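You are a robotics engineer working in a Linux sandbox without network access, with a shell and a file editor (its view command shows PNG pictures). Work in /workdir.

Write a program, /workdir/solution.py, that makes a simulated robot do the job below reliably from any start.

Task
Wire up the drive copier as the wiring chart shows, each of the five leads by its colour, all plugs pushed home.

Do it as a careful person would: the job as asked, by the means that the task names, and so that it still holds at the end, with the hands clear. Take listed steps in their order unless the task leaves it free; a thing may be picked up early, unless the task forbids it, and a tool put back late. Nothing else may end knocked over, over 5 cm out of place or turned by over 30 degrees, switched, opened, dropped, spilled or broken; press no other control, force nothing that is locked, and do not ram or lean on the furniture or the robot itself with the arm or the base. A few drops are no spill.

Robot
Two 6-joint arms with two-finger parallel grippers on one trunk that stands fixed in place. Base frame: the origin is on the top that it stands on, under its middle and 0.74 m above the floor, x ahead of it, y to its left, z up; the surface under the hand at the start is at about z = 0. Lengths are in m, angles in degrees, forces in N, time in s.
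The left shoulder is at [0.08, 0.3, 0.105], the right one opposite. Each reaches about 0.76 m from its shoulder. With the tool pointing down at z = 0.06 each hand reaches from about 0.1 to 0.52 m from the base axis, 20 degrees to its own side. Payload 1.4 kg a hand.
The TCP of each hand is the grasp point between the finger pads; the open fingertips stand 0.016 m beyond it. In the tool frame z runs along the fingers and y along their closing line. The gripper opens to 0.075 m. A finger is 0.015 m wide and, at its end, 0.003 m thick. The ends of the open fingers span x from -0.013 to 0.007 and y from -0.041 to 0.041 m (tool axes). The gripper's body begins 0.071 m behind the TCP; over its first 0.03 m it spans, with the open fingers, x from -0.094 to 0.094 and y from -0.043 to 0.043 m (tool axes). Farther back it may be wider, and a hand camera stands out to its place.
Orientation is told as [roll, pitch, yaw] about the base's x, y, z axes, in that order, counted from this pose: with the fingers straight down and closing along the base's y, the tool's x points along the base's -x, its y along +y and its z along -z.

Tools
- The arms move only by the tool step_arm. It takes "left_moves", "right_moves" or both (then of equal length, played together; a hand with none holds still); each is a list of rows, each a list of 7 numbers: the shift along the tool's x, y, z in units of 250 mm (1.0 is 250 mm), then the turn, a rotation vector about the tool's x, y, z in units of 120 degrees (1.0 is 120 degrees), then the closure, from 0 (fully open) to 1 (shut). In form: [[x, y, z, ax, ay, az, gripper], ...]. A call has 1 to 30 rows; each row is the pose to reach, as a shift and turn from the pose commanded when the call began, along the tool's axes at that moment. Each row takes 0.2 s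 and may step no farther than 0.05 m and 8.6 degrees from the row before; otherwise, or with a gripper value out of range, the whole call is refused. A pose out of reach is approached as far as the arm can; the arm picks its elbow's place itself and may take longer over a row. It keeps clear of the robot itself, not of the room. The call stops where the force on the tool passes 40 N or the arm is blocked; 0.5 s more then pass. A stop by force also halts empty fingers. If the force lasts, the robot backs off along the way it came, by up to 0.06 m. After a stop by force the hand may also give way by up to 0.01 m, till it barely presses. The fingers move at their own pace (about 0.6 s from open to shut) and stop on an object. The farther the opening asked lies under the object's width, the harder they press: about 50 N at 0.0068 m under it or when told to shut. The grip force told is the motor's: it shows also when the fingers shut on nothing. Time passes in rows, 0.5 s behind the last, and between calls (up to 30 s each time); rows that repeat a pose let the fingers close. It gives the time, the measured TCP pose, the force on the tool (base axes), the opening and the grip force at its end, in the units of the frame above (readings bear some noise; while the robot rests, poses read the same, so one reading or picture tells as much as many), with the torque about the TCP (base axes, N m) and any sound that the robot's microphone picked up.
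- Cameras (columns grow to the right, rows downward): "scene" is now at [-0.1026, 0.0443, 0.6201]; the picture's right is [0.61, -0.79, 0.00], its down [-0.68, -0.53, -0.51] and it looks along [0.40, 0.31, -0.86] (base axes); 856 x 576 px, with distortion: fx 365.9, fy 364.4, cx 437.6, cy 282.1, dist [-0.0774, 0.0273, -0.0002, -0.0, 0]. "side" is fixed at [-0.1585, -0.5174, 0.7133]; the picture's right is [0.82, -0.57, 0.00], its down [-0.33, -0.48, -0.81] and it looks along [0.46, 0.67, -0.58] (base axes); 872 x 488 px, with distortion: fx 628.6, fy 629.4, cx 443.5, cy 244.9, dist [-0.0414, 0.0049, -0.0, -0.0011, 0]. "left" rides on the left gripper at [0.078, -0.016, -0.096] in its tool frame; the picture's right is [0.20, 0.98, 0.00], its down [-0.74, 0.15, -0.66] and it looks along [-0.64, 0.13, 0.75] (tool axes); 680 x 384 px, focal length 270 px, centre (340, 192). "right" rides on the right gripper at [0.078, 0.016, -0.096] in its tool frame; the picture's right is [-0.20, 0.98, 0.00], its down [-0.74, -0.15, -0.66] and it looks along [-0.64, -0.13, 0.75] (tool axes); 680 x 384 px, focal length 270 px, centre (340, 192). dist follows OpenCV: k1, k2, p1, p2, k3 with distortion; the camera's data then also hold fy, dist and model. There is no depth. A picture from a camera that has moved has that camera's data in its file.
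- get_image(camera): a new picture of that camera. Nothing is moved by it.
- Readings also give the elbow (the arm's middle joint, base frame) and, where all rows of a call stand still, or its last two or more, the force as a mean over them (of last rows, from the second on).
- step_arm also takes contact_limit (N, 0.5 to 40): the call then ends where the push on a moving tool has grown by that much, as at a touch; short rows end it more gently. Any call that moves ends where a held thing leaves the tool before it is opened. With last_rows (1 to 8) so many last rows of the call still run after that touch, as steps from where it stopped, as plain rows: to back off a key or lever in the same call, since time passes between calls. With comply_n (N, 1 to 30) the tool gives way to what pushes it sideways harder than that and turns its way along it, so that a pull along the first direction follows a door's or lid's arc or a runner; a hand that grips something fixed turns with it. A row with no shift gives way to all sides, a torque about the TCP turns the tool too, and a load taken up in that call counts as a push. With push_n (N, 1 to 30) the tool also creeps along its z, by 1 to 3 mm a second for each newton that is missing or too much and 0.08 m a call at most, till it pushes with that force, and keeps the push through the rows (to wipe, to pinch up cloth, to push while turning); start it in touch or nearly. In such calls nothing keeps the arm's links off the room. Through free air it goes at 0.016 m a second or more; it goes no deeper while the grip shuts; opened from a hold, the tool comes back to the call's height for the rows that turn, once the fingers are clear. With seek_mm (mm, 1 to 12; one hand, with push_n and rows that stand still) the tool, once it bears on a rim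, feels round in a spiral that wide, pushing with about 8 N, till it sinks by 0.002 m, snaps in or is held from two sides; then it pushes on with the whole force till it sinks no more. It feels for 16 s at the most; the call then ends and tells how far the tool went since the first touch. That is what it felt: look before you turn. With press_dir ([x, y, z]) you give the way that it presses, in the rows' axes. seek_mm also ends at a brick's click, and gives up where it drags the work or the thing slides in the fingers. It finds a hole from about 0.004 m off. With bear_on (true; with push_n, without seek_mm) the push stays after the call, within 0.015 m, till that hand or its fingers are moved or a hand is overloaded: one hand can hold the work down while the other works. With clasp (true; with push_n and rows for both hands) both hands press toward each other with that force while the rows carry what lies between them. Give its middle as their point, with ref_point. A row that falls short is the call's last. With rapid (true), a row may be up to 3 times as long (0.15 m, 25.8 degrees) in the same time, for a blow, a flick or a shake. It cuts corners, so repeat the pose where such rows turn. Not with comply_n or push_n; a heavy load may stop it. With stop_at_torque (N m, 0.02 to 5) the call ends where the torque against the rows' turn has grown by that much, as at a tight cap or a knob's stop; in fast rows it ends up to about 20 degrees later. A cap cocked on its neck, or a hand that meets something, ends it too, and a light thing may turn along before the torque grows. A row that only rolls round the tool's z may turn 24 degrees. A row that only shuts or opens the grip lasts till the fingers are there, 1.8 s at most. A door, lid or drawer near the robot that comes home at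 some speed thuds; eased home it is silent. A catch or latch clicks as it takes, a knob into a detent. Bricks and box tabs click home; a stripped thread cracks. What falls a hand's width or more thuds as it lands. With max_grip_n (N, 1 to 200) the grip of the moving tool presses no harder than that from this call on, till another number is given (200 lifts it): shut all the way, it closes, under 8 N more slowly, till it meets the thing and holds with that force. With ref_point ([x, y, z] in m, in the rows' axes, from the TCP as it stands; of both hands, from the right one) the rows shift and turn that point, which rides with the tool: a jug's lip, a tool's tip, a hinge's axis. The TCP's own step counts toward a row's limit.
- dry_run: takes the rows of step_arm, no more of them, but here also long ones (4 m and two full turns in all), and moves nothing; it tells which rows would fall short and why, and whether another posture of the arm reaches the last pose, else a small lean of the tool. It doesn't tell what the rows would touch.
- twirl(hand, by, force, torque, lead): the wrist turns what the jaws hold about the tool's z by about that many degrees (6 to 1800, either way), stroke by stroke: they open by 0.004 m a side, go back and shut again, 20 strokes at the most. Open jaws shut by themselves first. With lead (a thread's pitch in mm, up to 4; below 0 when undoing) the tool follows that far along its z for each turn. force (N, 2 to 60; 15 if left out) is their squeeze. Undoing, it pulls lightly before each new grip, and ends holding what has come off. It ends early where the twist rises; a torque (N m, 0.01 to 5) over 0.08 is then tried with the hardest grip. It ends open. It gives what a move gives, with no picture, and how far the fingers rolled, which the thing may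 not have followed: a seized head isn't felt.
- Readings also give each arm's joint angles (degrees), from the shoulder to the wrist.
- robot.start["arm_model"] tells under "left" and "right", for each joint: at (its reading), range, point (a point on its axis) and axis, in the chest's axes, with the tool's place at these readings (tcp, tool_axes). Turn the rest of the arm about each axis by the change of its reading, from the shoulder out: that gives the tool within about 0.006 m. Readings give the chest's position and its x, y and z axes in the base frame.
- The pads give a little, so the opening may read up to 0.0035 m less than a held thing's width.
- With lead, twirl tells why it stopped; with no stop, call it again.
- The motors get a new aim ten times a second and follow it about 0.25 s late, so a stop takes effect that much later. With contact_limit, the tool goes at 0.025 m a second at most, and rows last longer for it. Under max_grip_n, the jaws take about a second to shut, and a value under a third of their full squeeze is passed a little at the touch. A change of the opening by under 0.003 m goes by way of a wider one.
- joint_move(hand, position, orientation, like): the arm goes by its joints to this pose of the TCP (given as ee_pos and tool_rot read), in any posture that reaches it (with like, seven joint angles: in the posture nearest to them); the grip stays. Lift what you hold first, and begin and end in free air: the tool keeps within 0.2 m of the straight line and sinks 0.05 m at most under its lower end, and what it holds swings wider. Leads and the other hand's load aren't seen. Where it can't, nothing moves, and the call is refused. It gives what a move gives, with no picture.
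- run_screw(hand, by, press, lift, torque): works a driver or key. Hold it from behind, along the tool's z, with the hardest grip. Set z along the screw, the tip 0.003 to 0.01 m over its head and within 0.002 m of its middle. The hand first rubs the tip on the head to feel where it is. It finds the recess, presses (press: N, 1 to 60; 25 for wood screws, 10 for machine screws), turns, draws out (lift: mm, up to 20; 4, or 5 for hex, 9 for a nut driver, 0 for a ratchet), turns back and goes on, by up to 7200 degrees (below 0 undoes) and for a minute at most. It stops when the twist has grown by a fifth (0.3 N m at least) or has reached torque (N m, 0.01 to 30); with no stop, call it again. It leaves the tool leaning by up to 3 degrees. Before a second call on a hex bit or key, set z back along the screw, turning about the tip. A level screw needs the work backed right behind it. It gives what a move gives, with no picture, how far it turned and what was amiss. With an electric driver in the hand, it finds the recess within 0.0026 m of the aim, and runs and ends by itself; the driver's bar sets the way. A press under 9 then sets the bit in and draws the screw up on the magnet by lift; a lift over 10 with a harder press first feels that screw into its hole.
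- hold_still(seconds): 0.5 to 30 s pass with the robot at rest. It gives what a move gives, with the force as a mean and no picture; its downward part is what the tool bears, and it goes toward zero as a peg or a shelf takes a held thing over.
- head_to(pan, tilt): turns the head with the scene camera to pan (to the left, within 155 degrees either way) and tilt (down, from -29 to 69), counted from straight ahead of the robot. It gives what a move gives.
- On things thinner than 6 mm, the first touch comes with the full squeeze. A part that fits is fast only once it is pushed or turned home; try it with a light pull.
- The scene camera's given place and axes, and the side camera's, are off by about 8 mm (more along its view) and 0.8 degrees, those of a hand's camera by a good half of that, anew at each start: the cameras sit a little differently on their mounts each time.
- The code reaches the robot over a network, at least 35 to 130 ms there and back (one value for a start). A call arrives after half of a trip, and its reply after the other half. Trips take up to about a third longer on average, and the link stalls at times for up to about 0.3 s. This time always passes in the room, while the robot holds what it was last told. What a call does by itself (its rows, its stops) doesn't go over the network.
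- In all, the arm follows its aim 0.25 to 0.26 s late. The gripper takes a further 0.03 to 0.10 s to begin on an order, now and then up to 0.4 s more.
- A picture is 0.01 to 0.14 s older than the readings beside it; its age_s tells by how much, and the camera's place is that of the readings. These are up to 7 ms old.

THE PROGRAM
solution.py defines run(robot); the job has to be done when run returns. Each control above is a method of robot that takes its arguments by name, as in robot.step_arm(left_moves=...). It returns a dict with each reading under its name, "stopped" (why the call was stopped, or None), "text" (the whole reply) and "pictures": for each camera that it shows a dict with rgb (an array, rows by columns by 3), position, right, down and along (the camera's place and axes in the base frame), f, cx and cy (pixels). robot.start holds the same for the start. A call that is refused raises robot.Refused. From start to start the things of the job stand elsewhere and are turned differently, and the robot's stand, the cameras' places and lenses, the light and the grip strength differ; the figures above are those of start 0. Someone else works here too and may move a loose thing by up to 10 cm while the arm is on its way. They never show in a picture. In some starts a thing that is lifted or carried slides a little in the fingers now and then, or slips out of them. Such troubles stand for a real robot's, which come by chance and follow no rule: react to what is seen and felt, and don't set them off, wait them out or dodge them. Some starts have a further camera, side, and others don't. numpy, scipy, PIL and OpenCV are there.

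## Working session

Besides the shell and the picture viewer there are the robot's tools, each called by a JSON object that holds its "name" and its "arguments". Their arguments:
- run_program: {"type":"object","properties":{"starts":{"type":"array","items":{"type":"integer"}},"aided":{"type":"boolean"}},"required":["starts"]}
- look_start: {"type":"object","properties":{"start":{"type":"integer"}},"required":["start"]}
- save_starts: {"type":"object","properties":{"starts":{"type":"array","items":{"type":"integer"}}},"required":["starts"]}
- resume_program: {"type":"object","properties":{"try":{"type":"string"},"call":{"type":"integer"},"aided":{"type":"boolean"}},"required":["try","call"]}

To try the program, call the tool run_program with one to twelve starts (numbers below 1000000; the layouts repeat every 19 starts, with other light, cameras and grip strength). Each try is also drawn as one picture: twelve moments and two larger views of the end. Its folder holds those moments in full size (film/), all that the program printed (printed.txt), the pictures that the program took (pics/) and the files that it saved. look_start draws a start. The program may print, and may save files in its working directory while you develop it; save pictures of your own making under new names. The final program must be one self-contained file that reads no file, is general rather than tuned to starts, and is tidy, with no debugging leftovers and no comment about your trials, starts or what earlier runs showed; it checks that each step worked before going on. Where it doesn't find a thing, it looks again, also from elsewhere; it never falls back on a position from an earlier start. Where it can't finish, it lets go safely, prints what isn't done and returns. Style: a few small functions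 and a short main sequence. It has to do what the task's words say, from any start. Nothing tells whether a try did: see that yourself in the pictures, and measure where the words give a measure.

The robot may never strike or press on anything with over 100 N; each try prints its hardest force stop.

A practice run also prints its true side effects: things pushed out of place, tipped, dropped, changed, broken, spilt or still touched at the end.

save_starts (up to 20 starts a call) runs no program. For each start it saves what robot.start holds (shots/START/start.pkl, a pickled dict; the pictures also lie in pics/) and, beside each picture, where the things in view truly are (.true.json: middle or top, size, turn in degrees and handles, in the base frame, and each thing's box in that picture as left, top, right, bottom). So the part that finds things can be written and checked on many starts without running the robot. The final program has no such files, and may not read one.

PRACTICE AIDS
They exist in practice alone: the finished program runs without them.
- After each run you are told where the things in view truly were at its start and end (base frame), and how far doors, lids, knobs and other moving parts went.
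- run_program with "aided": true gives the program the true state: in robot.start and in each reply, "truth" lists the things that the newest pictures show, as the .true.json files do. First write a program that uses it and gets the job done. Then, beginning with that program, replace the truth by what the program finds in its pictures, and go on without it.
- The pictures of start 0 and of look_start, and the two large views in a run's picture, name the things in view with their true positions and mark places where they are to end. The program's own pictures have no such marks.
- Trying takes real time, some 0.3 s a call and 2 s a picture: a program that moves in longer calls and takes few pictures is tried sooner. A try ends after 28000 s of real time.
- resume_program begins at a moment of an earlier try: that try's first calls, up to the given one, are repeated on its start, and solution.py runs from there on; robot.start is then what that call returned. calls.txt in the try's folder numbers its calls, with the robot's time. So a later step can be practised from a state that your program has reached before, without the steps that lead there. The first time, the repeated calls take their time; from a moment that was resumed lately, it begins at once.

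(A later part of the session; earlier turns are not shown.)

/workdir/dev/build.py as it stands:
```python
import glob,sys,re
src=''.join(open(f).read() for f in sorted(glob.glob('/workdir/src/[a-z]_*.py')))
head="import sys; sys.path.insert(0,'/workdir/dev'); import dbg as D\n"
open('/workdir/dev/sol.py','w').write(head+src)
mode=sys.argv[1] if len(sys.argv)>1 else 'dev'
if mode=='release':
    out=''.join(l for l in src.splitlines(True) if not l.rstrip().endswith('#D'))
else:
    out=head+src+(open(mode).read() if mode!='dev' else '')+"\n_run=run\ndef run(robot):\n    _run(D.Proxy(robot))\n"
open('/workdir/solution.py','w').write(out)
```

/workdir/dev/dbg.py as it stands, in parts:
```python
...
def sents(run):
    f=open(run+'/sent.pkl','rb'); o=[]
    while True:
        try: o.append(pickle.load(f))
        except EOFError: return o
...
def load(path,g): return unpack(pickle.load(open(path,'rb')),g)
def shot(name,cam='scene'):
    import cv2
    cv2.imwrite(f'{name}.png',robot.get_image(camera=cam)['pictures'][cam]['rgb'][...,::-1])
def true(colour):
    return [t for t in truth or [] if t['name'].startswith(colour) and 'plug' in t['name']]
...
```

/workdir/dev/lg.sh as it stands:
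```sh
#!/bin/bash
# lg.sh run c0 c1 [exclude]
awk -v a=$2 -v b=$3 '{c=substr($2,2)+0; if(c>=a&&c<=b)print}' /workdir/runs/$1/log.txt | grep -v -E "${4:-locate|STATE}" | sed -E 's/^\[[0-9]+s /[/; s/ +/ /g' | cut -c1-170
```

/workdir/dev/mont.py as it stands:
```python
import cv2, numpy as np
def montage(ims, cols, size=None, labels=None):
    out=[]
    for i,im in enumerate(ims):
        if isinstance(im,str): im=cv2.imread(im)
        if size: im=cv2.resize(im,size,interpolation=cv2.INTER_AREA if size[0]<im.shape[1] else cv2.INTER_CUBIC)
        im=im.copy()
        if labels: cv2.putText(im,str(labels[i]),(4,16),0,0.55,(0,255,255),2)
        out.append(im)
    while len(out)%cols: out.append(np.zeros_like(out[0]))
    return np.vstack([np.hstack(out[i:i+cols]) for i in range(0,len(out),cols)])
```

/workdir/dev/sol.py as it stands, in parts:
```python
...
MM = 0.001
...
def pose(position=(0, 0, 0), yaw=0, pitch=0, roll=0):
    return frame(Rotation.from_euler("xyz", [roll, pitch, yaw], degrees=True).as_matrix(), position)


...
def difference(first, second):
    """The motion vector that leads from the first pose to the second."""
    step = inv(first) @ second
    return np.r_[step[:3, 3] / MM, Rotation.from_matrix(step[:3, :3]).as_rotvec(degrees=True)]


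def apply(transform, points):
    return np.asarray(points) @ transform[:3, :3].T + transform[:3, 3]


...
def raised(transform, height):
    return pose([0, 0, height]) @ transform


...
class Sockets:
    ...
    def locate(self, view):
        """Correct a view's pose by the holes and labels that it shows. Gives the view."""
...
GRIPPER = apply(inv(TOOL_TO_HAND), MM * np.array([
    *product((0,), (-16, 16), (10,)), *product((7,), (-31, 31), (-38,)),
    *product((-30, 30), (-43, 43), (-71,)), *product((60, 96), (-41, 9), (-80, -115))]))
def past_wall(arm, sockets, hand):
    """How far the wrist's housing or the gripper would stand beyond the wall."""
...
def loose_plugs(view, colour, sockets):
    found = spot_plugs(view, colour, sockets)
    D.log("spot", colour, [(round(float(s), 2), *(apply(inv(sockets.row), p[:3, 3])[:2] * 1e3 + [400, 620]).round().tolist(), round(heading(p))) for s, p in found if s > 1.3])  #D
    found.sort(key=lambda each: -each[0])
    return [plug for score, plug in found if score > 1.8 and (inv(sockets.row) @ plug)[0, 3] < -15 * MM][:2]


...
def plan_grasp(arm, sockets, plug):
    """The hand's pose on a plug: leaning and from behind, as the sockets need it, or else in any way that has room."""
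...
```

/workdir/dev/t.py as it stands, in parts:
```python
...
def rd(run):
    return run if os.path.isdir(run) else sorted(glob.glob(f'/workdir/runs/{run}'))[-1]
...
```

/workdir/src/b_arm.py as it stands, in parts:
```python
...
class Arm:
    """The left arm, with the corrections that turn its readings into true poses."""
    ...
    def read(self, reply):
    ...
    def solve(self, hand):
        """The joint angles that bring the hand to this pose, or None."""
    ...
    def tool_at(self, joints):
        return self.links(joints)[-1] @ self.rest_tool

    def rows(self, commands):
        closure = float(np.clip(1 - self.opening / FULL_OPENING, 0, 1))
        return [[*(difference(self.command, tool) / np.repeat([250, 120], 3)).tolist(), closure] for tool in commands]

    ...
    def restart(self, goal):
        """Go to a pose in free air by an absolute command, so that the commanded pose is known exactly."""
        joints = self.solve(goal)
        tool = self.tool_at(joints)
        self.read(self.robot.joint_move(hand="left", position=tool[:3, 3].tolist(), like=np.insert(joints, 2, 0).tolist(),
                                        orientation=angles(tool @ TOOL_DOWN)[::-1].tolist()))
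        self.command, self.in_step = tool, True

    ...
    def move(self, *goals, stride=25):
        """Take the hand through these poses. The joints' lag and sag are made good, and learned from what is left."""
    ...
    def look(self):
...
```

```bash
cd /workdir && dev/lg.sh 019_start33 28 125 STATE | cut -c1-190
```

```text
[c28 v13] calib 10 [-0. 0.69 -0.22 2.94 -3.53 0.18] [-0.62 -0.13 0.99 -0.11 0.22 -0.1 ] 0.3975 [394.13 609.71] -1.103 slack 0.4417 px 0.0784
[c30 v14] locate 19 [ 0.17 -0.25 -0.1 0.03 -0.37 -0.23] 0.0672
[c30 v14] spot blue []
[c30 v14] spot green [(2.48, 247.0, 119.0, -93)]
[c30 v14] spot black [(1.4, 392.0, 186.0, 89)]
[c30 v14] spot red [(2.38, 363.0, 230.0, -72)]
[c30 v14] spot yellow [(2.58, 333.0, 150.0, -87), (1.45, 284.0, -37.0, -83)]
[c32 v15] spot blue [(2.31, 182.0, 545.0, 79)]
[c32 v15] spot green [(1.98, 242.0, 514.0, 89), (2.55, 246.0, 118.0, -92)]
[c32 v15] spot black [(2.14, 213.0, 249.0, -110), (1.35, 335.0, 130.0, -176)]
[c32 v15] spot red [(1.61, 335.0, 494.0, -77)]
[c32 v15] spot yellow [(2.49, 331.0, 148.0, -88), (1.31, 282.0, -37.0, -87)]
[c34 v16] locate 15 [ 0.25 -0.29 0.51 -0.15 -0.23 0.09] 0.0812
[c34 v16] spot blue [(2.38, 181.0, 542.0, 81)]
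[c34 v16] spot green [(2.42, 242.0, 513.0, 90)]
[c34 v16] spot black [(1.97, 272.0, 636.0, 82), (1.34, 395.0, 273.0, 83)]
[c34 v16] spot red []
[c34 v16] spot yellow []
[c36 v17] locate 6 [ 2.9 -0.19 1.02 -0.09 0.16 -0.04] 0.2571
[c36 v17] spot blue []
[c36 v17] spot green [(2.16, 242.0, 514.0, 92)]
[c36 v17] spot black [(2.14, 273.0, 635.0, 87)]
[c36 v17] spot red [(2.41, 326.0, 616.0, 95)]
[c36 v17] spot yellow [(2.41, 364.0, 539.0, 89)]
[c36 v17] ========= 7 yellow [0.4 0.36 0.48 0.42 0.43 0.32] [ 0.08 0.15 -0.08 -0.05 0.08 0.08]
[c38 v18] locate 19 [ 1.13 1.79 -0.11 -0.47 -0.29 0.07] 0.1076
[c38 v18] spot yellow [(2.44, 364.0, 539.0, 89)]
[c39 v18] grasp 0 0 -10
[c41 v19] locate 9 [-1.1 0.23 -0.42 -0.71 0.27 -0.35] 0.1286
[c41 v19] spot yellow [(2.49, 364.0, 537.0, 91)]
[c42 v19] grasp 0 0 -10
[c44 v19] at [-1.47 0.53 -0.14 0.28 0.12 0.01] (363,541,7|2,90,h13) (332,147,7|-178,90,h13)
[c45 v19] gripped 1.2
[c47 v20] locate 33 [-0.14 -0.62 0.17 0.04 -0.51 -0.17] 0.1064
[c47 v20] held [ 3.88 -0.13 0.23 0.56 0.13 0.17] 0.8584 (361,321,26|-90,92,h14) (333,147,7|172,90,h13)
[c48 v20] approach [-1.23 -0.95 -2.39] [0. 0.48 1.2 ]
[c49 v20] approach [ 0.6 -1.42 -0.19] [0. 1.18 1.29]
[c50 v20] !! ['stopped in row 4 (left hand): the arm was blocked; the commanded pose is now the measured one']
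[c50 v20] TROUBLE stopped in row 4 (left hand): the arm was blocked; the commanded pose is now the measured one
[c54 v20] !! ["left hand out of reach, approached as far as the arm can: row 5 (row 5: the arm would meet the robot's body; short by 0.005 m and 0.0 degrees)"]
[c55 v21] locate 39 [-0.47 0.43 -0.12 0.01 -0.29 -0. ] 0.0921
[c55 v21] set down [270.5 359.8 7.5] 0 0.0184
[c61 v22] locate 38 [-0.82 -1.05 0.26 0.02 -0.73 -0.21] 0.0479
[c61 v22] inspect 7 [ 0.15 0.26 -0. 2.41 2.43 1.47] [0.41] [0.]
[c61 v22] ========= 7 yellow [0.4 0.34 0.48 0.4 0.43 0.32] [ 0.08 0.03 -0.03 0.07 0.08 0.08]
[c63 v23] locate 16 [ 1.41 0.34 0.96 0.39 -0.29 -0.05] 0.0857
[c63 v23] spot yellow [(2.46, 312.0, 374.0, 9)]
[c64 v23] grasp 0 0 0
[c66 v24] locate 39 [-0.74 1.49 0.1 -0.09 -0.29 0.18] 0.0974
[c66 v24] spot yellow [(2.38, 313.0, 375.0, 6)]
[c67 v24] grasp 0 0 0
[c71 v24] at [16.15 -0.44 0.32 -0.12 -0.08 0. ] (312,374,9|-81,87,h17) (333,147,7|172,90,h13)
[c72 v24] gripped 1.2
[c76 v25] locate 27 [-0.5 -0.02 -0.06 0.05 -0.52 -0.04] 0.1199
[c76 v25] held [-1.99 -0.17 1.7 -0.99 4.61 -0.15] 0.9223 (367,325,22|-89,86,h16) (333,147,7|172,90,h13)
[c76 v25] TROUBLE the plug has slid in the fingers
[c79 v26] locate 37 [-0.57 0.79 -0.11 0. -0.31 0.15] 0.1053
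[c79 v26] set down [270.62 365.8 7.5 ] 0 0.0187
[c85 v27] locate 38 [-0.8 0.1 -0. -0.08 -0.71 -0.07] 0.0518
[c85 v27] inspect 7 [ 0.21 -0.34 -0.01 1.72 2.85 0.82] [0.42] [0.]
[c85 v27] ========= 7 yellow [0.48 0.44 0.58 0.46 0.49 0.4 ] [-0.08 -0.25 0.25 0.43 -0.04 -0.08]
[c87 v28] locate 17 [ 0.67 0.24 0.53 0.23 -0.28 0.13] 0.0771
[c87 v28] spot yellow [(2.41, 299.0, 381.0, 18), (1.42, 284.0, 28.0, 85)]
[c88 v28] grasp 0 0 0
[c90 v29] locate 27 [-0.52 1.31 0.08 -0.09 -0.13 0.18] 0.1203
[c90 v29] spot yellow [(2.36, 301.0, 383.0, 15)]
[c91 v29] grasp 0 0 0
[c95 v29] at [13.22 -1.79 -2.53 0.17 0.41 0.23] (299,381,8|-72,87,h18) (333,147,7|172,90,h13)
[c96 v29] gripped 0.8
[c100 v30] locate 26 [-0.22 0.31 0.16 0.05 -0.54 0.01] 0.1276
[c100 v30] held [-2.25 -0.08 2.39 -0.54 3.3 -0.06] 0.9244 (365,326,19|-89,87,h16) (333,147,7|172,90,h13)
[c100 v30] TROUBLE the plug has slid in the fingers
[c103 v31] locate 37 [-0.41 0.22 -0.22 0.04 -0.29 0.05] 0.0844
[c103 v31] set down [270.58 363.8 7.5 ] 0 0.019
[c109 v32] locate 38 [-0.53 -0.47 0.21 0.03 -0.75 -0.11] 0.0561
[c109 v32] inspect 7 [-0.04 -0.28 0.05 2.23 1.95 0.47] [0.42] [0.]
[c109 v32] ========= 9 yellow [0.56 0.54 0.68 0.52 0.55 0.48] [-0.24 -0.53 0.53 0.79 -0.16 -0.24]
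[c111 v33] locate 18 [ 0.27 0.02 -0.09 0.09 -0.33 -0.12] 0.0431
[c111 v33] spot yellow []
[c113 v34] locate 14 [ 0.56 -0.35 0.58 0.22 -0.42 -0.15] 0.0654
[c113 v34] spot yellow [(2.59, 334.0, 150.0, -99)]
[c114 v34] grasp 0 0 0
[c116 v35] locate 5 [-1.12 0.29 0.24 0.26 0.15 0.17] 0.2124
[c116 v35] spot yellow [(2.28, 334.0, 150.0, -99)]
[c117 v35] grasp 0 0 0
[c121 v35] at [-3.74 11.14 9.09 -0.83 -0.78 0.67] (298,376,8|-75,87,h19) (333,147,6|172,90,h13)
[c122 v35] gripped 14.9
[c123 v36] TROUBLE the fingers did not close on the plug alone
```

```bash
cd /workdir && dev/lg.sh 019_start36 248 275 'STATE|locate' | cut -c1-190; awk '$1>=255 && $1<=259 || $1>=270 && $1<=272' runs/019_start36/replies.txt | cut -c1-220; ls runs/019_start36 | grep -v state; ls runs/019_start36/film; cat dev/mv.py
```

```text
[c249 v75] inspect 9 [-1.61 1.1 0.39 -0.76 -0.03 -3.09] [0.71] [1.]
[c249 v75] ========= 1 black [0.31 0.43 0.59 0.55 0.4 0.35] [-0.01 0.06 -0.18 -0.02 -0.03 0.03]
[c251 v76] spot black [(1.78, 165.0, 670.0, -101)]
[c253 v77] spot black [(1.88, 166.0, 672.0, 76), (1.33, 400.0, 479.0, 157)]
[c254 v77] grasp 0 0 0
[c256 v78] spot black [(2.06, 164.0, 675.0, 76)]
[c257 v78] grasp 0 0 10
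[c258 v78] !! ['stopped in row 8 (left hand): the force on the tool passed its limit at 40 N (the readings are from after the stop); the commanded pose is now the measure
[c258 v78] TROUBLE stopped in row 8 (left hand): the force on the tool passed its limit at 40 N (the readings are from after the stop); the commanded pose is now the meas
[c262 v79] inspect 1 [10.62 -0.13 -0.07 5.38 2.94 -0.57] [0.21] [0.46]
[c262 v79] ========= 1 black [0.31 0.43 0.59 0.55 0.4 0.35] [-0.01 0.06 -0.18 -0.02 -0.03 0.03]
[c264 v80] spot black [(1.79, 165.0, 670.0, -102)]
[c266 v81] spot black [(1.88, 166.0, 671.0, 76)]
[c267 v81] grasp 0 0 0
[c269 v82] spot black [(2.07, 164.0, 676.0, 77)]
[c270 v82] grasp 0 0 10
[c271 v82] !! ['stopped in row 9 (left hand): the force on the tool passed its limit at 40 N (the readings are from after the stop); the commanded pose is now the measure
[c271 v82] TROUBLE stopped in row 9 (left hand): the force on the tool passed its limit at 40 N (the readings are from after the stop); the commanded pose is now the meas
255 388.2 step_arm {'left_moves': 18} [0.1829, 0.642, 0.0647] [-2.5, -32.9, 69.7] [4.4, -11.8, 4.1] 0.0187 0.2 [-71.6, 2.3, 0.0, 119.7, 25.3, 86.5, -1.6] []
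257 388.2 dry_run {'left_moves': 2} None None None None None None ['every row is in reach']
258 391.0 step_arm {'left_moves': 9} [0.1745, 0.6458, 0.0429] [-0.5, -33.8, 80.2] [0.6, 0.4, -0.1] 0.0194 0.1 [-70.4, 3.6, 0.0, 123.8, 19.1, 94.9, 8.1] ['stopped in row 8 (left hand): the force on the tool passed its lim
259 392.4 step_arm {'left_moves': 1} [0.175, 0.6497, 0.0617] [-0.7, -34.4, 80.3] [0.2, -0.6, -0.5] 0.0028 0.0 [-70.5, 2.5, 0.0, 120.6, 22.7, 94.9, 8.1] []
270 409.5 dry_run {'left_moves': 2} None None None None None None ['every row is in reach']
271 412.4 step_arm {'left_moves': 9} [0.1719, 0.6458, 0.0386] [0.5, -33.4, 81.4] [0.3, -0.1, 0.9] 0.0191 0.0 [-70.1, 4.4, 0.0, 123.9, 19.0, 96.7, 9.4] ['stopped in row 9 (left hand): the force on the tool passed its limi
272 414.0 step_arm {'left_moves': 4} [0.173, 0.6484, 0.0396] [0.3, -34.1, 81.5] [0.1, 0.7, 0.1] 0.028 0.2 [-70.2, 4.4, 0.0, 123.9, 18.3, 96.6, 9.4] []
calls.txt
film
film.png
log.txt
pics
printed.txt
replies.txt
sent.pkl
solution.py
v
00_0s.png
01_27s.png
02_53s.png
03_73s.png
04_99s.png
05_130s.png
06_165s.png
07_210s.png
08_260s.png
09_307s.png
10_384s.png
11_458s.png
from t import *
# mv.py cols half run:view ...
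cols=int(sys.argv[1]); h=int(sys.argv[2]); ims=[]
for a in sys.argv[3:]:
    run,n=a.split(':'); v=V(run.replace('_','_start'),int(n)); im=up(v.rgb)
    if h:
        c=np.int32([679,383]-v.project([[0,0,0]],v.mount)[0])
        im=cv2.resize(im[max(c[1]-h*3//4,0):c[1]+h*3//4,c[0]-h:c[0]+h],(320,240),interpolation=cv2.INTER_CUBIC); im=np.uint8((im/255.)**.7*255)
    elif cols>2: im=cv2.resize(im,(453,256),interpolation=cv2.INTER_AREA)
    ims.append(im)
show(ims,cols,None,sys.argv[3:])
```

```bash
cd /workdir/dev && python3 mv.py 2 0 019_36:77 019_36:78 && cat t.py | head -60
```

```text
import sys,pickle,glob,os,time; sys.path.insert(0,'/workdir/dev')
from sol import *
import sol
from mont import montage
def rd(run):
    return run if os.path.isdir(run) else sorted(glob.glob(f'/workdir/runs/{run}'))[-1]
def V(run,n):
    v=object.__new__(View); v.__dict__.update(pickle.load(open(f'{rd(run)}/v/{n}.pkl','rb'))); return v
def VS(run): return [V(run,n) for n in range(len(glob.glob(f'{rd(run)}/v/*.pkl')))]
def ST(run,k=0): return D.load(sorted(glob.glob(f'{rd(run)}/state*.pkl'),key=lambda s:int(s.split('state')[-1][:-4]))[k],vars(sol))
def up(rgb): return np.ascontiguousarray(rgb[::-1,::-1,::-1])
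def show(ims,cols=3,size=None,labels=None,name='a'): cv2.imwrite(f'/workdir/view/{name}.png',montage(ims,cols,size,labels))
class FakeRobot:
    def __init__(s,n): s.start=pickle.load(open(f'/workdir/shots/{n}/start.pkl','rb'))
def TP(v,row):
    W=row@inv(pose([.400,.620,0])); out=[]
    for t in v.truth or []:
        if 'plug' in t['name']:
            c=t['name'].split()[0]; out.append((c,W@pose(t['centre'],t['yaw']+90,90-t['tilt'])@pose([-(SHAPE[c][1,0]-.009)*.6,0,0])))
    return out
BGR=dict(blue=(255,0,0),green=(0,160,0),red=(0,0,255),yellow=(0,200,220),black=(0,0,0),mat=(220,220,0),nose=(200,0,200))
def SK(run):
    s=ST(run)['sockets']
    if not hasattr(s,'mat'):
        c,seen=V(run,4).sample(apply(s.row,TABLE)); s.mat=np.median(tints(c[seen]),0)
    if not hasattr(s,'landmarks'):
        m=np.zeros(s.fronts.shape,np.uint8); m[20:100,60:-60]=1
        s.landmarks=np.int32(cv2.goodFeaturesToTrack(np.log(s.fronts+10),70,.03,14,mask=m,blockSize=13)[:,0,::-1])
    return s
def draw(v,P,colour,cam=None,h=45,size=(300,225),others=()):
    c=np.int32(v.project(P[None,:3,3],cam)[0].round()); k=size[0]/(2*h)
    M=np.array([[-k,0,size[0]/2+k*c[0]],[0,-k,size[1]/2+k*c[1]]])
    im=cv2.warpAffine(v.rgb[...,::-1].copy(),M,size,flags=cv2.INTER_CUBIC); im=np.uint8((im/255.)**.7*255)
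    for Q,col in [(P,(255,0,255))]+[(o,(0,255,255)) for o in others]:
        eye=apply(inv(Q),(v.camera if cam is None else cam)[:3,3]); sz=SHAPE[colour][0]-.0004
        for f,pts in zip(EDGE_FACES,EDGE_POINTS):
            if (f*eye>sz/2).any():
                for p in v.project(apply(Q,pts*sz),cam)@M[:,:2].T+M[:,2]: cv2.circle(im,tuple(np.int32((p*8).round())),6,col,-1,cv2.LINE_AA,3)
        p=v.project(apply(Q,[[sz[0]/2+SHAPE[colour][1,0],0,0]]),cam)@M[:,:2].T+M[:,2]; cv2.circle(im,tuple(np.int32(p[0].round())),3,col,1)
    return im
```

View /workdir/view/a.png

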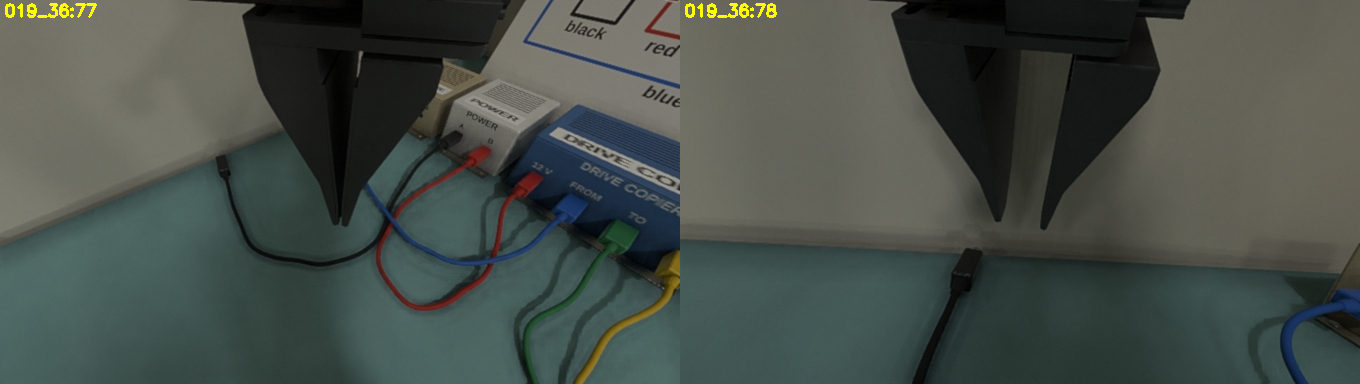

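View /workdir/runs/019_start36/film/10_384s.png

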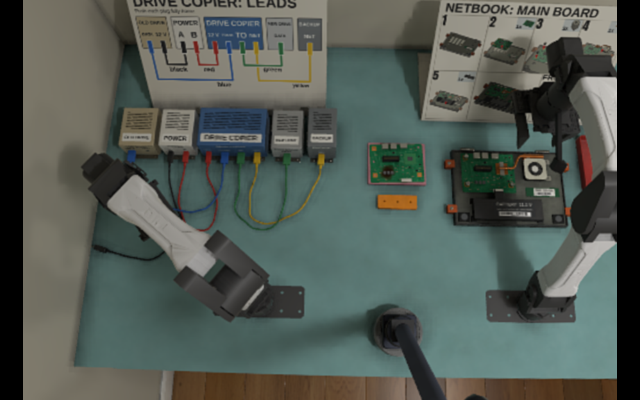

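```bash
cd /workdir && ls runs/019_start36/state2*; sed -n 255,259p runs/019_start36/calls.txt | cut -c1-100; cat > dev/x1.py <<'E'

def run(robot):
    s=D.load('/workdir/runs/019_start36/state249.pkl',globals()); arm,sockets=s['arm'],s['sockets']; arm.robot=robot
    arm.read(robot.start); arm.command=[x for x in D.sents('/workdir/runs/019_start36') if x['call']==255][0]['command']; arm.opening=.019
    plug=loose_plugs(sockets.locate(arm.look()),'black',sockets)[0]
    hand,turn=plan_grasp(arm,sockets,plug)
    D.log('NOTE wall',past_wall(arm,sockets,hand)*1e3, apply(inv(sockets.row),hand[:3,3])*1e3+[400,620,0])
    robot.head_to(pan=66,tilt=42)
    try:
        for h in (45,30,20,14,10,7,5,3,1,0,-1):
            arm.move(raised(hand,h*MM),stride=3)
            D.log('NOTE',h,difference(raised(hand,h*MM),arm.hand),arm.reply['left_contact_force'],arm.reply['left_moment'],D.tr('black')[:20])
            if h in (20,7,0): arm.look()
    except Trouble as t: D.log('NOTE',t)
    D.shot('sc')
E
python3 dev/build.py dev/x1.py
```

```text
runs/019_start36/state203.pkl
runs/019_start36/state210.pkl
runs/019_start36/state222.pkl
runs/019_start36/state249.pkl
runs/019_start36/state262.pkl
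runs/019_start36/state277.pkl
255 388.2 s step_arm
256 388.4 s get_image
257 388.9 s dry_run
258 391.0 s step_arm
259 392.4 s step_arm
```

{"name": "resume_program", "arguments": {"try": "019_start36", "call": 255, "aided": true}}

```text
start 36: the program crashed; ended at 389 s after 3 calls; force stops 0; side effects: none; picture: runs/020_start36/film.png
truly, at the start (base frame, m): yellow network lead middle [0.348, 0.416, 0.003]; yellow network plug middle [0.345, 0.614, 0.007], turned 1.0 degrees; yellow network plug middle [0.35, 0.218, 0.007], turned -179.0 degrees; red power lead middle [0.333, 0.323, 0.003]; red power plug middle [0.315, 0.519, 0.006], turned 9.0 degrees; red power plug middle [0.333, 0.126, 0.006], turned 179.0 degrees; green data lead middle [0.233, 0.366, 0.003]; green data plug middle [0.243, 0.562, 0.005], turned -3.0 degrees; green data plug middle [0.224, 0.169, 0.005], turned 176.0 degrees; black power lead middle [0.193, 0.435, 0.003]; black power plug middle [0.17, 0.631, 0.006], turned 7.0 degrees; black power plug middle [0.217, 0.24, 0.006], turned -173.0 degrees; blue data lead middle [0.168, 0.27, 0.003]; blue data plug middle [0.211, 0.462, 0.005], turned -15.0 degrees; blue data plug middle [0.134, 0.076, 0.005], turned 170.0 degrees; knurled board screw middle [0.336, -0.272, 0.02], turned -90.0 degrees
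truly, at the end (base frame, m): yellow network lead middle [0.289, 0.266, 0.013]; yellow network plug middle [0.388, 0.321, 0.026], turned -90.0 degrees; yellow network plug middle [0.387, 0.172, 0.026], turned -94.0 degrees; red power lead middle [0.282, 0.454, 0.012]; red power plug middle [0.385, 0.489, 0.026], turned -90.0 degrees; red power plug middle [0.385, 0.435, 0.026], turned -90.0 degrees; green data lead middle [0.282, 0.308, 0.013]; green data plug middle [0.385, 0.359, 0.026], turned -90.0 degrees; green data plug middle [0.385, 0.252, 0.026], turned -90.0 degrees; black power lead middle [0.219, 0.536, 0.008]; black power plug middle [0.165, 0.668, 0.006], turned -15.0 degrees; black power plug middle [0.385, 0.525, 0.026], turned -90.0 degrees; blue data lead middle [0.295, 0.501, 0.017]; blue data plug middle [0.385, 0.618, 0.026], turned -88.0 degrees; blue data plug middle [0.385, 0.397, 0.026], turned -90.0 degrees; knurled board screw middle [0.336, -0.272, 0.02], turned -90.0 degrees
Traceback (most recent call last):
  File "solution.py", line 1036, in run
    _run(D.Proxy(robot))
    ~~~~^^^^^^^^^^^^^^^^
  File "solution.py", line 1025, in run
    robot.head_to(pan=66,tilt=42)
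    ~~~~~~~~~~~~~^^^^^^^^^^^^^^^^
  File "/workdir/dev/dbg.py", line 49, in call
    try: r=getattr(s.r,n)(**k)
           ~~~~~~~~~~~~~~^^^^^
Refused: no such method
```

```bash
cd /workdir && sed -i '/head_to/d' dev/x1.py && python3 dev/build.py dev/x1.py
```

```text
(no output)
```

{"name": "resume_program", "arguments": {"try": "019_start36", "call": 255, "aided": true}}

```text
start 36: the program ran to its end; ended at 402 s after 17 calls; force stops 0; side effects: none; picture: runs/021_start36/film.png
truly, at the start (base frame, m): yellow network lead middle [0.348, 0.416, 0.003]; yellow network plug middle [0.345, 0.614, 0.007], turned 1.0 degrees; yellow network plug middle [0.35, 0.218, 0.007], turned -179.0 degrees; red power lead middle [0.333, 0.323, 0.003]; red power plug middle [0.315, 0.519, 0.006], turned 9.0 degrees; red power plug middle [0.333, 0.126, 0.006], turned 179.0 degrees; green data lead middle [0.233, 0.366, 0.003]; green data plug middle [0.243, 0.562, 0.005], turned -3.0 degrees; green data plug middle [0.224, 0.169, 0.005], turned 176.0 degrees; black power lead middle [0.193, 0.435, 0.003]; black power plug middle [0.17, 0.631, 0.006], turned 7.0 degrees; black power plug middle [0.217, 0.24, 0.006], turned -173.0 degrees; blue data lead middle [0.168, 0.27, 0.003]; blue data plug middle [0.211, 0.462, 0.005], turned -15.0 degrees; blue data plug middle [0.134, 0.076, 0.005], turned 170.0 degrees; knurled board screw middle [0.336, -0.272, 0.02], turned -90.0 degrees
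truly, at the end (base frame, m): yellow network lead middle [0.289, 0.266, 0.013]; yellow network plug middle [0.388, 0.321, 0.026], turned -90.0 degrees; yellow network plug middle [0.387, 0.172, 0.026], turned -94.0 degrees; red power lead middle [0.282, 0.454, 0.012]; red power plug middle [0.385, 0.489, 0.026], turned -90.0 degrees; red power plug middle [0.385, 0.435, 0.026], turned -90.0 degrees; green data lead middle [0.282, 0.308, 0.013]; green data plug middle [0.385, 0.359, 0.026], turned -90.0 degrees; green data plug middle [0.385, 0.252, 0.026], turned -90.0 degrees; black power lead middle [0.219, 0.536, 0.008]; black power plug middle [0.165, 0.668, 0.006], turned -15.0 degrees; black power plug middle [0.385, 0.525, 0.026], turned -90.0 degrees; blue data lead middle [0.295, 0.501, 0.017]; blue data plug middle [0.385, 0.618, 0.026], turned -88.0 degrees; blue data plug middle [0.385, 0.397, 0.026], turned -90.0 degrees; knurled board screw middle [0.336, -0.272, 0.02], turned -90.0 degrees
```

```bash
cd /workdir && grep -E "NOTE|grasp|!!" runs/021_start36/log.txt | cut -c1-200
```

```text
[0s c2 v0] grasp 0 0 10
[0s c2 v0] NOTE wall -1.5613 [162.98 668.46   3.5 ]
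[390s c3 v0] NOTE 45 [-16.71 -14.16  -1.24  -1.92   2.68  -3.86] [4.1, -10.0, 1.4] [0.75, 0.38, -0.05] (165,668,6|-15,90,h1
[392s c4 v0] NOTE 30 [-13.08 -11.29   9.5   -1.04   1.13  -2.68] [4.0, -13.7, 9.5] [1.82, 0.61, 0.18] (165,668,6|-15,90,h1
[394s c5 v0] NOTE 20 [-11.4   -9.33  14.94  -0.7    0.39  -1.98] [3.4, -16.9, 11.6] [2.13, 0.6, 0.27] (165,668,6|-15,90,h1
[395s c7 v1] NOTE 14 [-10.36  -6.43  16.57  -0.04   0.11  -1.16] [2.1, -19.0, 13.0] [2.46, 0.63, 0.34] (165,668,6|-15,90,h1
[396s c8 v1] NOTE 10 [-10.79  -5.14  14.67   0.3    0.16  -1.01] [2.9, -18.9, 11.9] [2.36, 0.51, 0.4] (165,668,6|-15,90,h1
[397s c9 v1] NOTE 7 [-11.09  -4.18  14.66   0.54   0.32  -0.79] [2.5, -20.5, 13.6] [2.57, 0.54, 0.44] (165,668,6|-15,90,h1
[398s c11 v2] NOTE 5 [-11.78  -3.05  12.69   0.8    0.59  -0.66] [1.7, -19.0, 11.3] [2.34, 0.45, 0.39] (165,668,6|-15,90,h1
[399s c12 v2] NOTE 3 [-12.55  -1.53   9.01   1.02   0.99  -0.24] [2.8, -16.0, 11.5] [2.08, 0.45, 0.35] (165,668,6|-15,90,h1
[400s c13 v2] NOTE 1 [-12.69  -0.79   8.64   1.11   1.13  -0.2 ] [2.9, -17.2, 11.3] [2.18, 0.43, 0.41] (165,668,6|-15,90,h1
[401s c14 v2] NOTE 0 [-12.39  -1.17   8.99   0.92   1.01  -0.26] [3.2, -19.6, 11.1] [2.51, 0.56, 0.41] (165,668,6|-15,90,h1
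[402s c16 v3] NOTE -1 [-12.27  -0.8    9.94   0.92   1.01  -0.21] [3.1, -21.5, 11.9] [2.72, 0.6, 0.47] (165,668,6|-15,90,h1
```

```bash
cd /workdir && ls shots | tr '\n' ' '; cat > dev/lay.py <<'E'
import json,glob,numpy as np
def layout(n):
    P={}
    for f in glob.glob(f'/workdir/shots/{n}/**/*.true.json',recursive=True):
        j=json.load(open(f)); j=j if isinstance(j,list) else j.get('things',j)
        for t in j:
            if 'plug' in t['name']: P[(t['name'].split()[0],'L' if t['centre'][1]>.36 else 'R')]=(*np.round(np.array(t['centre'][:2])*1e3).astype(int).tolist(),)
    return P
if __name__=='__main__':
  for n in range(19):
    P=layout(n); cs=sorted({c for c,_ in P},key=lambda c:-np.mean([P[k][0] for k in P if k[0]==c]))
    print(n,' '.join(f"{c[:3]} "+'/'.join('%d,%d'%P[(c,e)] if (c,e) in P else '?' for e in 'LR') for c in cs))
E
python3 dev/lay.py
```

```text
0 1 10 11 12 13 14 15 16 17 18 2 3 4 5 6 7 8 9 0 red 317,652/345,258 yel 312,542/343,147 gre 282,463/239,74 bla 235,624/176,235 blu 179,515/196,121
1 yel 333,592/336,196 red 294,646/290,251 gre 253,523/270,129 bla 237,632/148,248 blu 161,469/211,82
2 yel 359,546/313,155 red 306,623/346,232 gre 246,533/258,140 bla 172,630/228,239 blu 170,540/182,146
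3 yel 339,520/317,125 red 317,622/286,229 gre 256,584/232,190 bla 185,649/210,255 blu 121,640/172,250
4 yel 316,559/353,168 red 360,638/301,260 gre 245,561/266,167 bla 193,636/160,243 blu 164,522/144,129
5 yel 327,551/362,159 red 363,613/301,247 gre 253,521/240,127 bla 203,642/219,248 blu 100,550/184,165
6 yel 349,529/329,134 red 329,651/279,260 gre 258,554/250,160 bla 233,626/222,232 blu 132,525/191,135
7 yel 322,633/339,237 red 291,631/317,238 gre 262,467/293,81 bla 249,651/218,257 blu 115,518/218,138
8 red 333,627/357,233 yel 313,498/343,103 gre 240,465/243,71 blu 271,638/158,261 bla 169,646/204,254
9 yel 350,654/358,258 red 315,579/305,185 gre 335,482/251,100 bla 144,635/232,250 blu 187,539/156,146
10 yel 362,512/336,116 red 307,568/300,174 gre 250,494/279,101 bla 246,627/227,233 blu 185,531/171,137
11 yel 364,540/358,144 red 302,627/282,233 gre 270,467/195,82 bla 226,612/226,217 blu 177,523/121,133
12 yel 360,548/360,152 red 261,623/289,229 gre 250,518/227,125 bla 218,604/220,210 blu 178,608/170,214
13 yel 341,498/344,102 bla 338,620/311,227 red 289,553/305,160 gre 250,522/267,129 blu 204,637/168,245
14 yel 363,541/332,147 red 325,617/362,229 gre 240,512/246,118 bla 271,635/212,247 blu 180,540/116,152
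15 yel 342,554/315,159 red 290,640/295,245 gre 255,474/239,81 bla 220,595/217,201 blu 131,490/183,100
16 red 365,510/339,116 yel 349,628/303,238 gre 256,556/287,164 bla 254,634/231,240 blu 192,511/182,117
17 yel 345,614/350,218 red 315,519/333,126 gre 243,562/224,169 bla 170,631/217,240 blu 211,462/134,76
18 yel 337,586/323,191 red 300,647/282,253 gre 270,551/277,157 bla 200,630/223,237 blu 187,568/167,175
```

```bash
cd /workdir; dev/lg.sh 019_start30 98 186 'STATE|locate|spot|grasp' | cut -c1-150; cd dev; python3 mv.py 3 0 019_30:31 019_30:32 019_30:33 019_30:35 019_30:36 019_30:37 019_30:38 019_30:40 019_30:41
```

```text
[c103 v32] at [ 0.19 -0.22 0.4 0.03 0.35 -0.3 ] (385,489,26|-90,90,h12) (285,200,6|158,90,h12)
[c104 v32] gripped 1.0
[c108 v33] held [ 1.64 0.08 -0.4 -5.75 -1.47 0.3 ] 0.7063 (385,489,26|-90,90,h12) (351,402,22|-93,91,h14)
[c109 v33] approach [ -8.42 -31.23 -7.37] [0. 4. 3.69]
[c110 v33] approach [ -6.3 -31.53 -3.94] [0. 4. 4.]
[c111 v33] approach [ -7.51 -31.25 -4.02] [0. 4. 4.]
[c112 v33] approach [ -7.99 -31.2 -3.31] [0. 4. 4.]
[c113 v33] approach [ -5.16 -30.58 -1.95] [0. 4. 4.]
[c113 v33] TROUBLE something holds the hand back
[c116 v34] set down [282.2 415.02 7. ] 0 0.0222
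[c122 v35] inspect 4 [ -2.39 -0.17 -0.04 -24.17 3.05 0.78] [0.26] [0.]
[c122 v35] ========= 4 red [0.18 0.48 0.66 0.57 0.43 0.27] [-0.14 -0.03 -0.29 -0.24 0.32 -0.2 ]
[c132 v37] at [ 0.94 2.12 0.28 0.18 -0.17 0.22] (385,489,26|-90,90,h12) (311,399,8|-64,90,h15)
[c133 v37] gripped 1.4
[c137 v38] held [ 0.05 0.13 3.19 -1.39 1.35 0.26] 0.6811 (385,489,26|-90,90,h12) (351,412,23|-90,89,h15)
[c138 v38] approach [ -4.22 -18.91 -4.42] [0. 4. 2.21]
[c139 v38] !! ['heard: pop']
[c139 v38] approach [-0.46 -2.13 2.01] [0. 4. 1.2]
[c140 v38] approach [ 1.64 -0.77 2.13] [0. 4. 0.14]
[c141 v38] approach [ 0.4 -1.33 0.07] [0. 4. 0.11]
[c143 v39] held [ 0.58 0.26 1.74 -2.03 1.99 0.01] 0.8074 (385,489,26|-90,90,h12) (379,435,25|-90,94,h15)
[c143 v39] pressed [ 9.11 -3.47 2.75] seen [ 6.38 0.06 -0.93 -1.98 0.21 -0.71]
[c144 v39] !! ['heard: snap']
[c144 v39] pushed 18 True [11.54 -1.03 0.69]
[c146 v39] ========= 6 green [0.15 0.46 0.66 0.69 0.51 0.19] [-0.21 -0.04 -0.29 -0.36 0.48 -0.35]
[c156 v41] at [ 1.95 -1.99 0.48 -0.48 -0.49 -0.17] (270,467,5|-11,90,h10) (195,81,5|175,90,h10)
[c157 v41] gripped 1.3
[c161 v42] held [-0.21 -0.57 1.07 1.52 -9.93 0.11] 0.7175 (361,363,29|-88,106,h23) (192,57,5|178,90,h10)
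[c162 v42] approach [-3.78 7.2 -1.47] [ 0. -3.6 0.73]
[c163 v42] approach [-3.53 1.12 -0.22] [ 0. -4. 0.84]
[c165 v43] held [ 6.04 -0.05 3.51 -1.34 -0.74 0.19] 0.6154 (377,362,22|-88,99,h18) (192,65,5|174,90,h10)
[c165 v43] pressed [-0.34 -1.24 1.55] seen [ 2.92 3.1 -2.11 -1.58 4.72 0.48]
[c167 v44] held [ 1.52 0.15 4.05 0.02 5.07 -0.16] 0.6132 (368,360,26|-89,100,h19) (192,65,5|174,90,h10)
[c168 v44] approach [-1.76 1.15 -0.23] [ 0. -4. 0.96]
[c170 v45] held [ 1.8 -0.07 0.74 2.81 -9.38 0.05] 0.7251 (378,359,23|-89,107,h24) (192,65,5|173,90,h10)
[c170 v45] pressed [ 1.3 -0.88 1.64] seen [ -1.52 0.1 2.35 3.72 -11.91 -0.11]
[c172 v46] held [ 0.67 -0.2 1.04 1.91 -9.79 0.1 ] 0.7239 (369,357,26|-88,108,h24) (192,65,5|173,90,h10)
[c173 v46] approach [-1.69 -0.02 -1. ] [ 0. -3.99 1.46]
[c175 v47] held [ 0.78 -0.1 0.81 2.83 -9.07 0.1 ] 0.7392 (379,359,23|-89,98,h17) (192,65,5|173,90,h10)
[c175 v47] pressed [ 2.55 -1.62 1.08] seen [-0.7 -0.43 -1.46 2.14 -4.08 -0.27]
[c177 v48] held [ 1.77 0.07 0.35 2.32 -8.77 0.07] 0.7366 (367,358,23|-89,98,h17) (192,65,5|173,90,h10)
[c178 v48] approach [-0.86 -1.04 0.79] [ 0. -3.47 1.06]
[c180 v49] held [-0.03 -0.47 0.91 2.16 -7.79 0.42] 0.752 (380,359,23|-89,99,h17) (192,66,5|173,90,h10)
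[c180 v49] pressed [ 4.74 -3.01 2.71] seen [-0.15 -0.58 1.29 1.45 -3.79 0.24]
[c182 v50] held [ 1.38 0.02 0.4 2.17 -8.53 0.17] 0.7369 (368,357,25|-89,99,h17) (192,66,5|173,90,h10)
[c183 v50] approach [-0.91 -0.45 0.01] [ 0. -3.24 1.06]
[c184 v50] !! ['stopped in row 4 (left hand): the arm was blocked; the commanded pose is now the measured one']
[c184 v50] TROUBLE stopped in row 4 (left hand): the arm was blocked; the commanded pose is now the measured one
```

View /workdir/view/a.png

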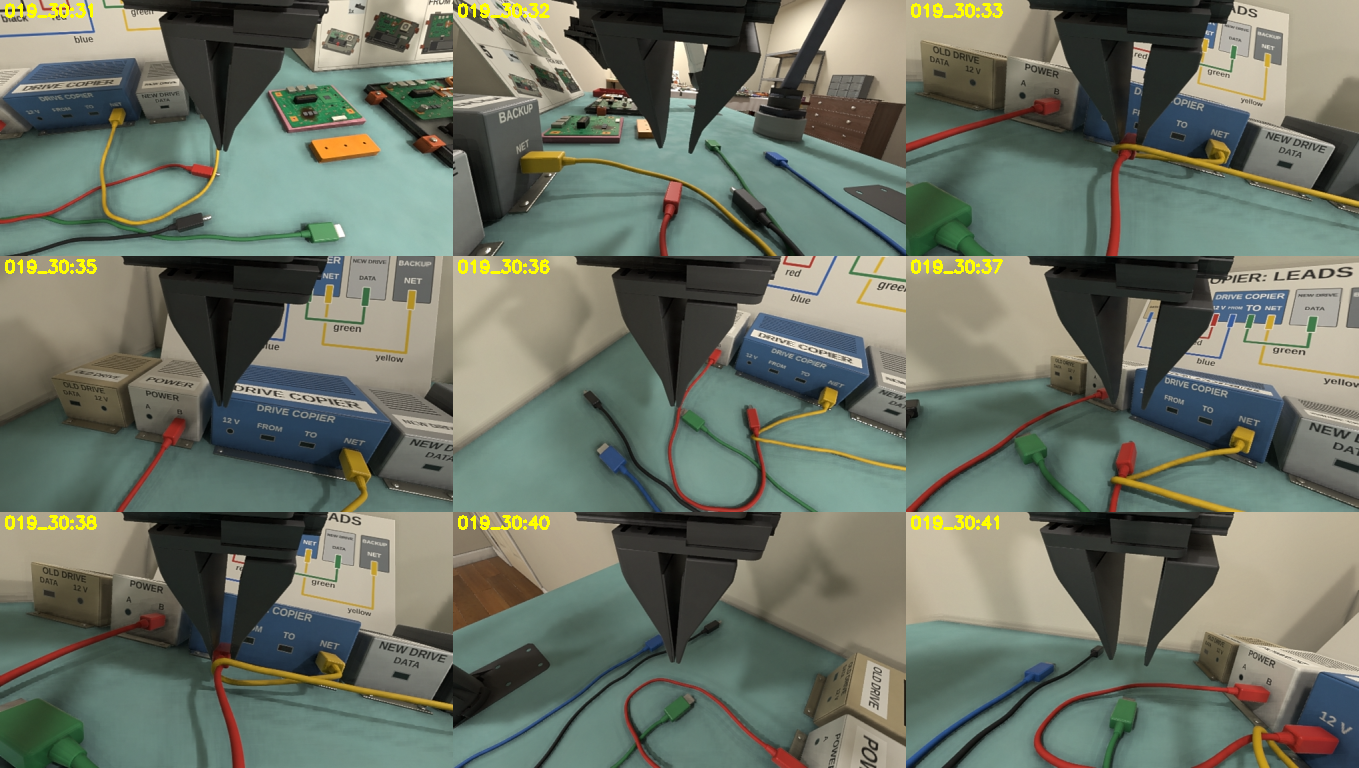

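```bash
cd /workdir && cat > dev/x2.py <<'E'

def run(robot):
    import pickle
    arm=Arm(robot); arm.move(pose([0.24, 0.43, 0.12], 30, 30)); arm.restart(pose([0.3, 0.3, 0.12], 0, 25))
    rng=np.random.default_rng(1); out=[]
    while len(out)<260:
        b=rng.uniform(-80,80); r=rng.uniform(.07,.25)
        h=pose([*(arm.points[0][:2]+r*np.array([np.cos(np.radians(b)),np.sin(np.radians(b))])),rng.choice([.004,.025,.05,.09])],b+rng.uniform(-115,115),rng.choice([0,0,0,18,35]))
        j=arm.solve(h)
        if j is None: continue
        d=norm(apply(h,GRIPPER)[:,:2]-arm.points[0][:2],axis=1).min()
        if not .04<d<.125: continue
        t=robot.dry_run(left_moves=arm.rows([arm.tool_at(j)]))['text']
        out.append((h,j,t))
    pickle.dump((out,arm.points),open('dry.pkl','wb'))
E
python3 dev/build.py dev/x2.py
```

```text
(no output)
```

{"name": "run_program", "arguments": {"starts": [0], "aided": true}}

```text
start 0: the program ran to its end; ended at 19 s after 262 calls; force stops 0; side effects: none; picture: runs/022_start0/film.png
truly, at the start (base frame, m): yellow network lead middle [0.327, 0.345, 0.003]; yellow network plug middle [0.312, 0.542, 0.007], turned 5.0 degrees; yellow network plug middle [0.343, 0.147, 0.007], turned -175.0 degrees; red power lead middle [0.332, 0.455, 0.003]; red power plug middle [0.317, 0.652, 0.006], turned 4.0 degrees; red power plug middle [0.345, 0.258, 0.006], turned -176.0 degrees; green data lead middle [0.246, 0.27, 0.003]; green data plug middle [0.282, 0.463, 0.005], turned -18.0 degrees; green data plug middle [0.239, 0.074, 0.005], turned 180.0 degrees; black power lead middle [0.213, 0.428, 0.004]; black power plug middle [0.235, 0.624, 0.006], turned -3.0 degrees; black power plug middle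 [0.176, 0.235, 0.006], turned 168.0 degrees; blue data lead middle [0.188, 0.318, 0.003]; blue data plug middle [0.179, 0.515, 0.005], turned 2.0 degrees; blue data plug middle [0.196, 0.121, 0.005], turned -178.0 degrees; knurled board screw middle [0.336, -0.272, 0.02], turned -90.0 degrees
truly, at the end (base frame, m): yellow network lead middle [0.327, 0.345, 0.003]; yellow network plug middle [0.312, 0.542, 0.007], turned 5.0 degrees; yellow network plug middle [0.343, 0.147, 0.007], turned -175.0 degrees; red power lead middle [0.332, 0.455, 0.003]; red power plug middle [0.317, 0.652, 0.006], turned 4.0 degrees; red power plug middle [0.345, 0.258, 0.006], turned -176.0 degrees; green data lead middle [0.246, 0.27, 0.003]; green data plug middle [0.282, 0.463, 0.005], turned -18.0 degrees; green data plug middle [0.239, 0.074, 0.005], turned 180.0 degrees; black power lead middle [0.213, 0.428, 0.004]; black power plug middle [0.176, 0.235, 0.006], turned 168.0 degrees; blue data lead middle [0.188, 0.318, 0.003]; blue data plug middle [0.196, 0.121, 0.005], turned -178.0 degrees; knurled board screw middle [0.336, -0.272, 0.02], turned -90.0 degrees; new board middle [0.366, -0.22, 0.021], turned -90.0 degrees; knurled board screw middle [0.403, -0.168, 0.02], turned -90.0 degrees
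```

```bash
cd /workdir/dev && cat > e16.py <<'E'
from t import *
out,pts=pickle.load(open(rd('022*')+'/dry.pkl','rb')); print(pts[:2])
R=[]
for h,j,t in out:
    g=apply(h,GRIPPER); sh=pts[0][:2]+.02*np.array([np.cos(np.radians(-j[0])),np.sin(np.radians(-j[0]))])
    d=norm(g[:,:2]-pts[0][:2],axis=1); R.append((d.min()*1e3,norm(g[:,:2]-sh,axis=1).min()*1e3,g[d.argmin(),2]*1e3,*j[1:],'fall short' in t))
R=np.array(R)
for k in (0,1):
    print([(a,int(R[(R[:,k]>=a)&(R[:,k]<a+8),-1].sum()),int(((R[:,k]>=a)&(R[:,k]<a+8)).sum())) for a in range(16,128,8)])
bad=R[R[:,-1]>0]; print(bad[np.argsort(-bad[:,0])][:12].round())
print({t[:90] for _,_,t in out[:12]})
E
python3 e16.py
```

```text
[[0.06 0.3  0.06]
 [0.08 0.3  0.1 ]]
[(16, 0, 0), (24, 0, 0), (32, 0, 0), (40, 20, 23), (48, 22, 27), (56, 15, 26), (64, 10, 19), (72, 9, 26), (80, 6, 21), (88, 4, 31), (96, 1, 31), (104, 0, 26), (112, 1, 18), (120, 0, 12)]
[(16, 4, 4), (24, 17, 19), (32, 22, 25), (40, 16, 30), (48, 13, 27), (56, 6, 19), (64, 5, 26), (72, 3, 35), (80, 1, 28), (88, 0, 24), (96, 1, 18), (104, 0, 5), (112, 0, 0), (120, 0, 0)]
[[ 116.   97.   52.  -25.  145.   46.   58.  -64.    1.]
 [ 103.   85.   96.  -22.  148.   61.  124.  102.    1.]
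 [  95.   75.   83.  -31.  147.   57.  124.   77.    1.]
 [  94.   74.   62.  -30.  152.   52.   56.  -79.    1.]
 [  93.   73.   62.  -27.  150.   58.   55.  -92.    1.]
 [  90.   70.   98.  -27.  148.   64.   74. -107.    1.]
 [  88.   68.  144.  -31.  139.   76.  107.  103.    1.]
 [  87.   67.  108.  -34.  143.   66.   55.  -80.    1.]
 [  84.   65.   60.  -27.  153.   20.   83.  -10.    1.]
 [  83.   65.   60.  -32.  155.   25.  105.   23.    1.]
 [  81.   62.   62.  -42.  157.   43.  118.   49.    1.]
 [  80.   62.   80.  -33.  151.   59.   74.  -75.    1.]]
{"left hand would fall short: row 1 (row 1: the arm would meet the robot's body; short by 0.", 'every row is in reach'}
```

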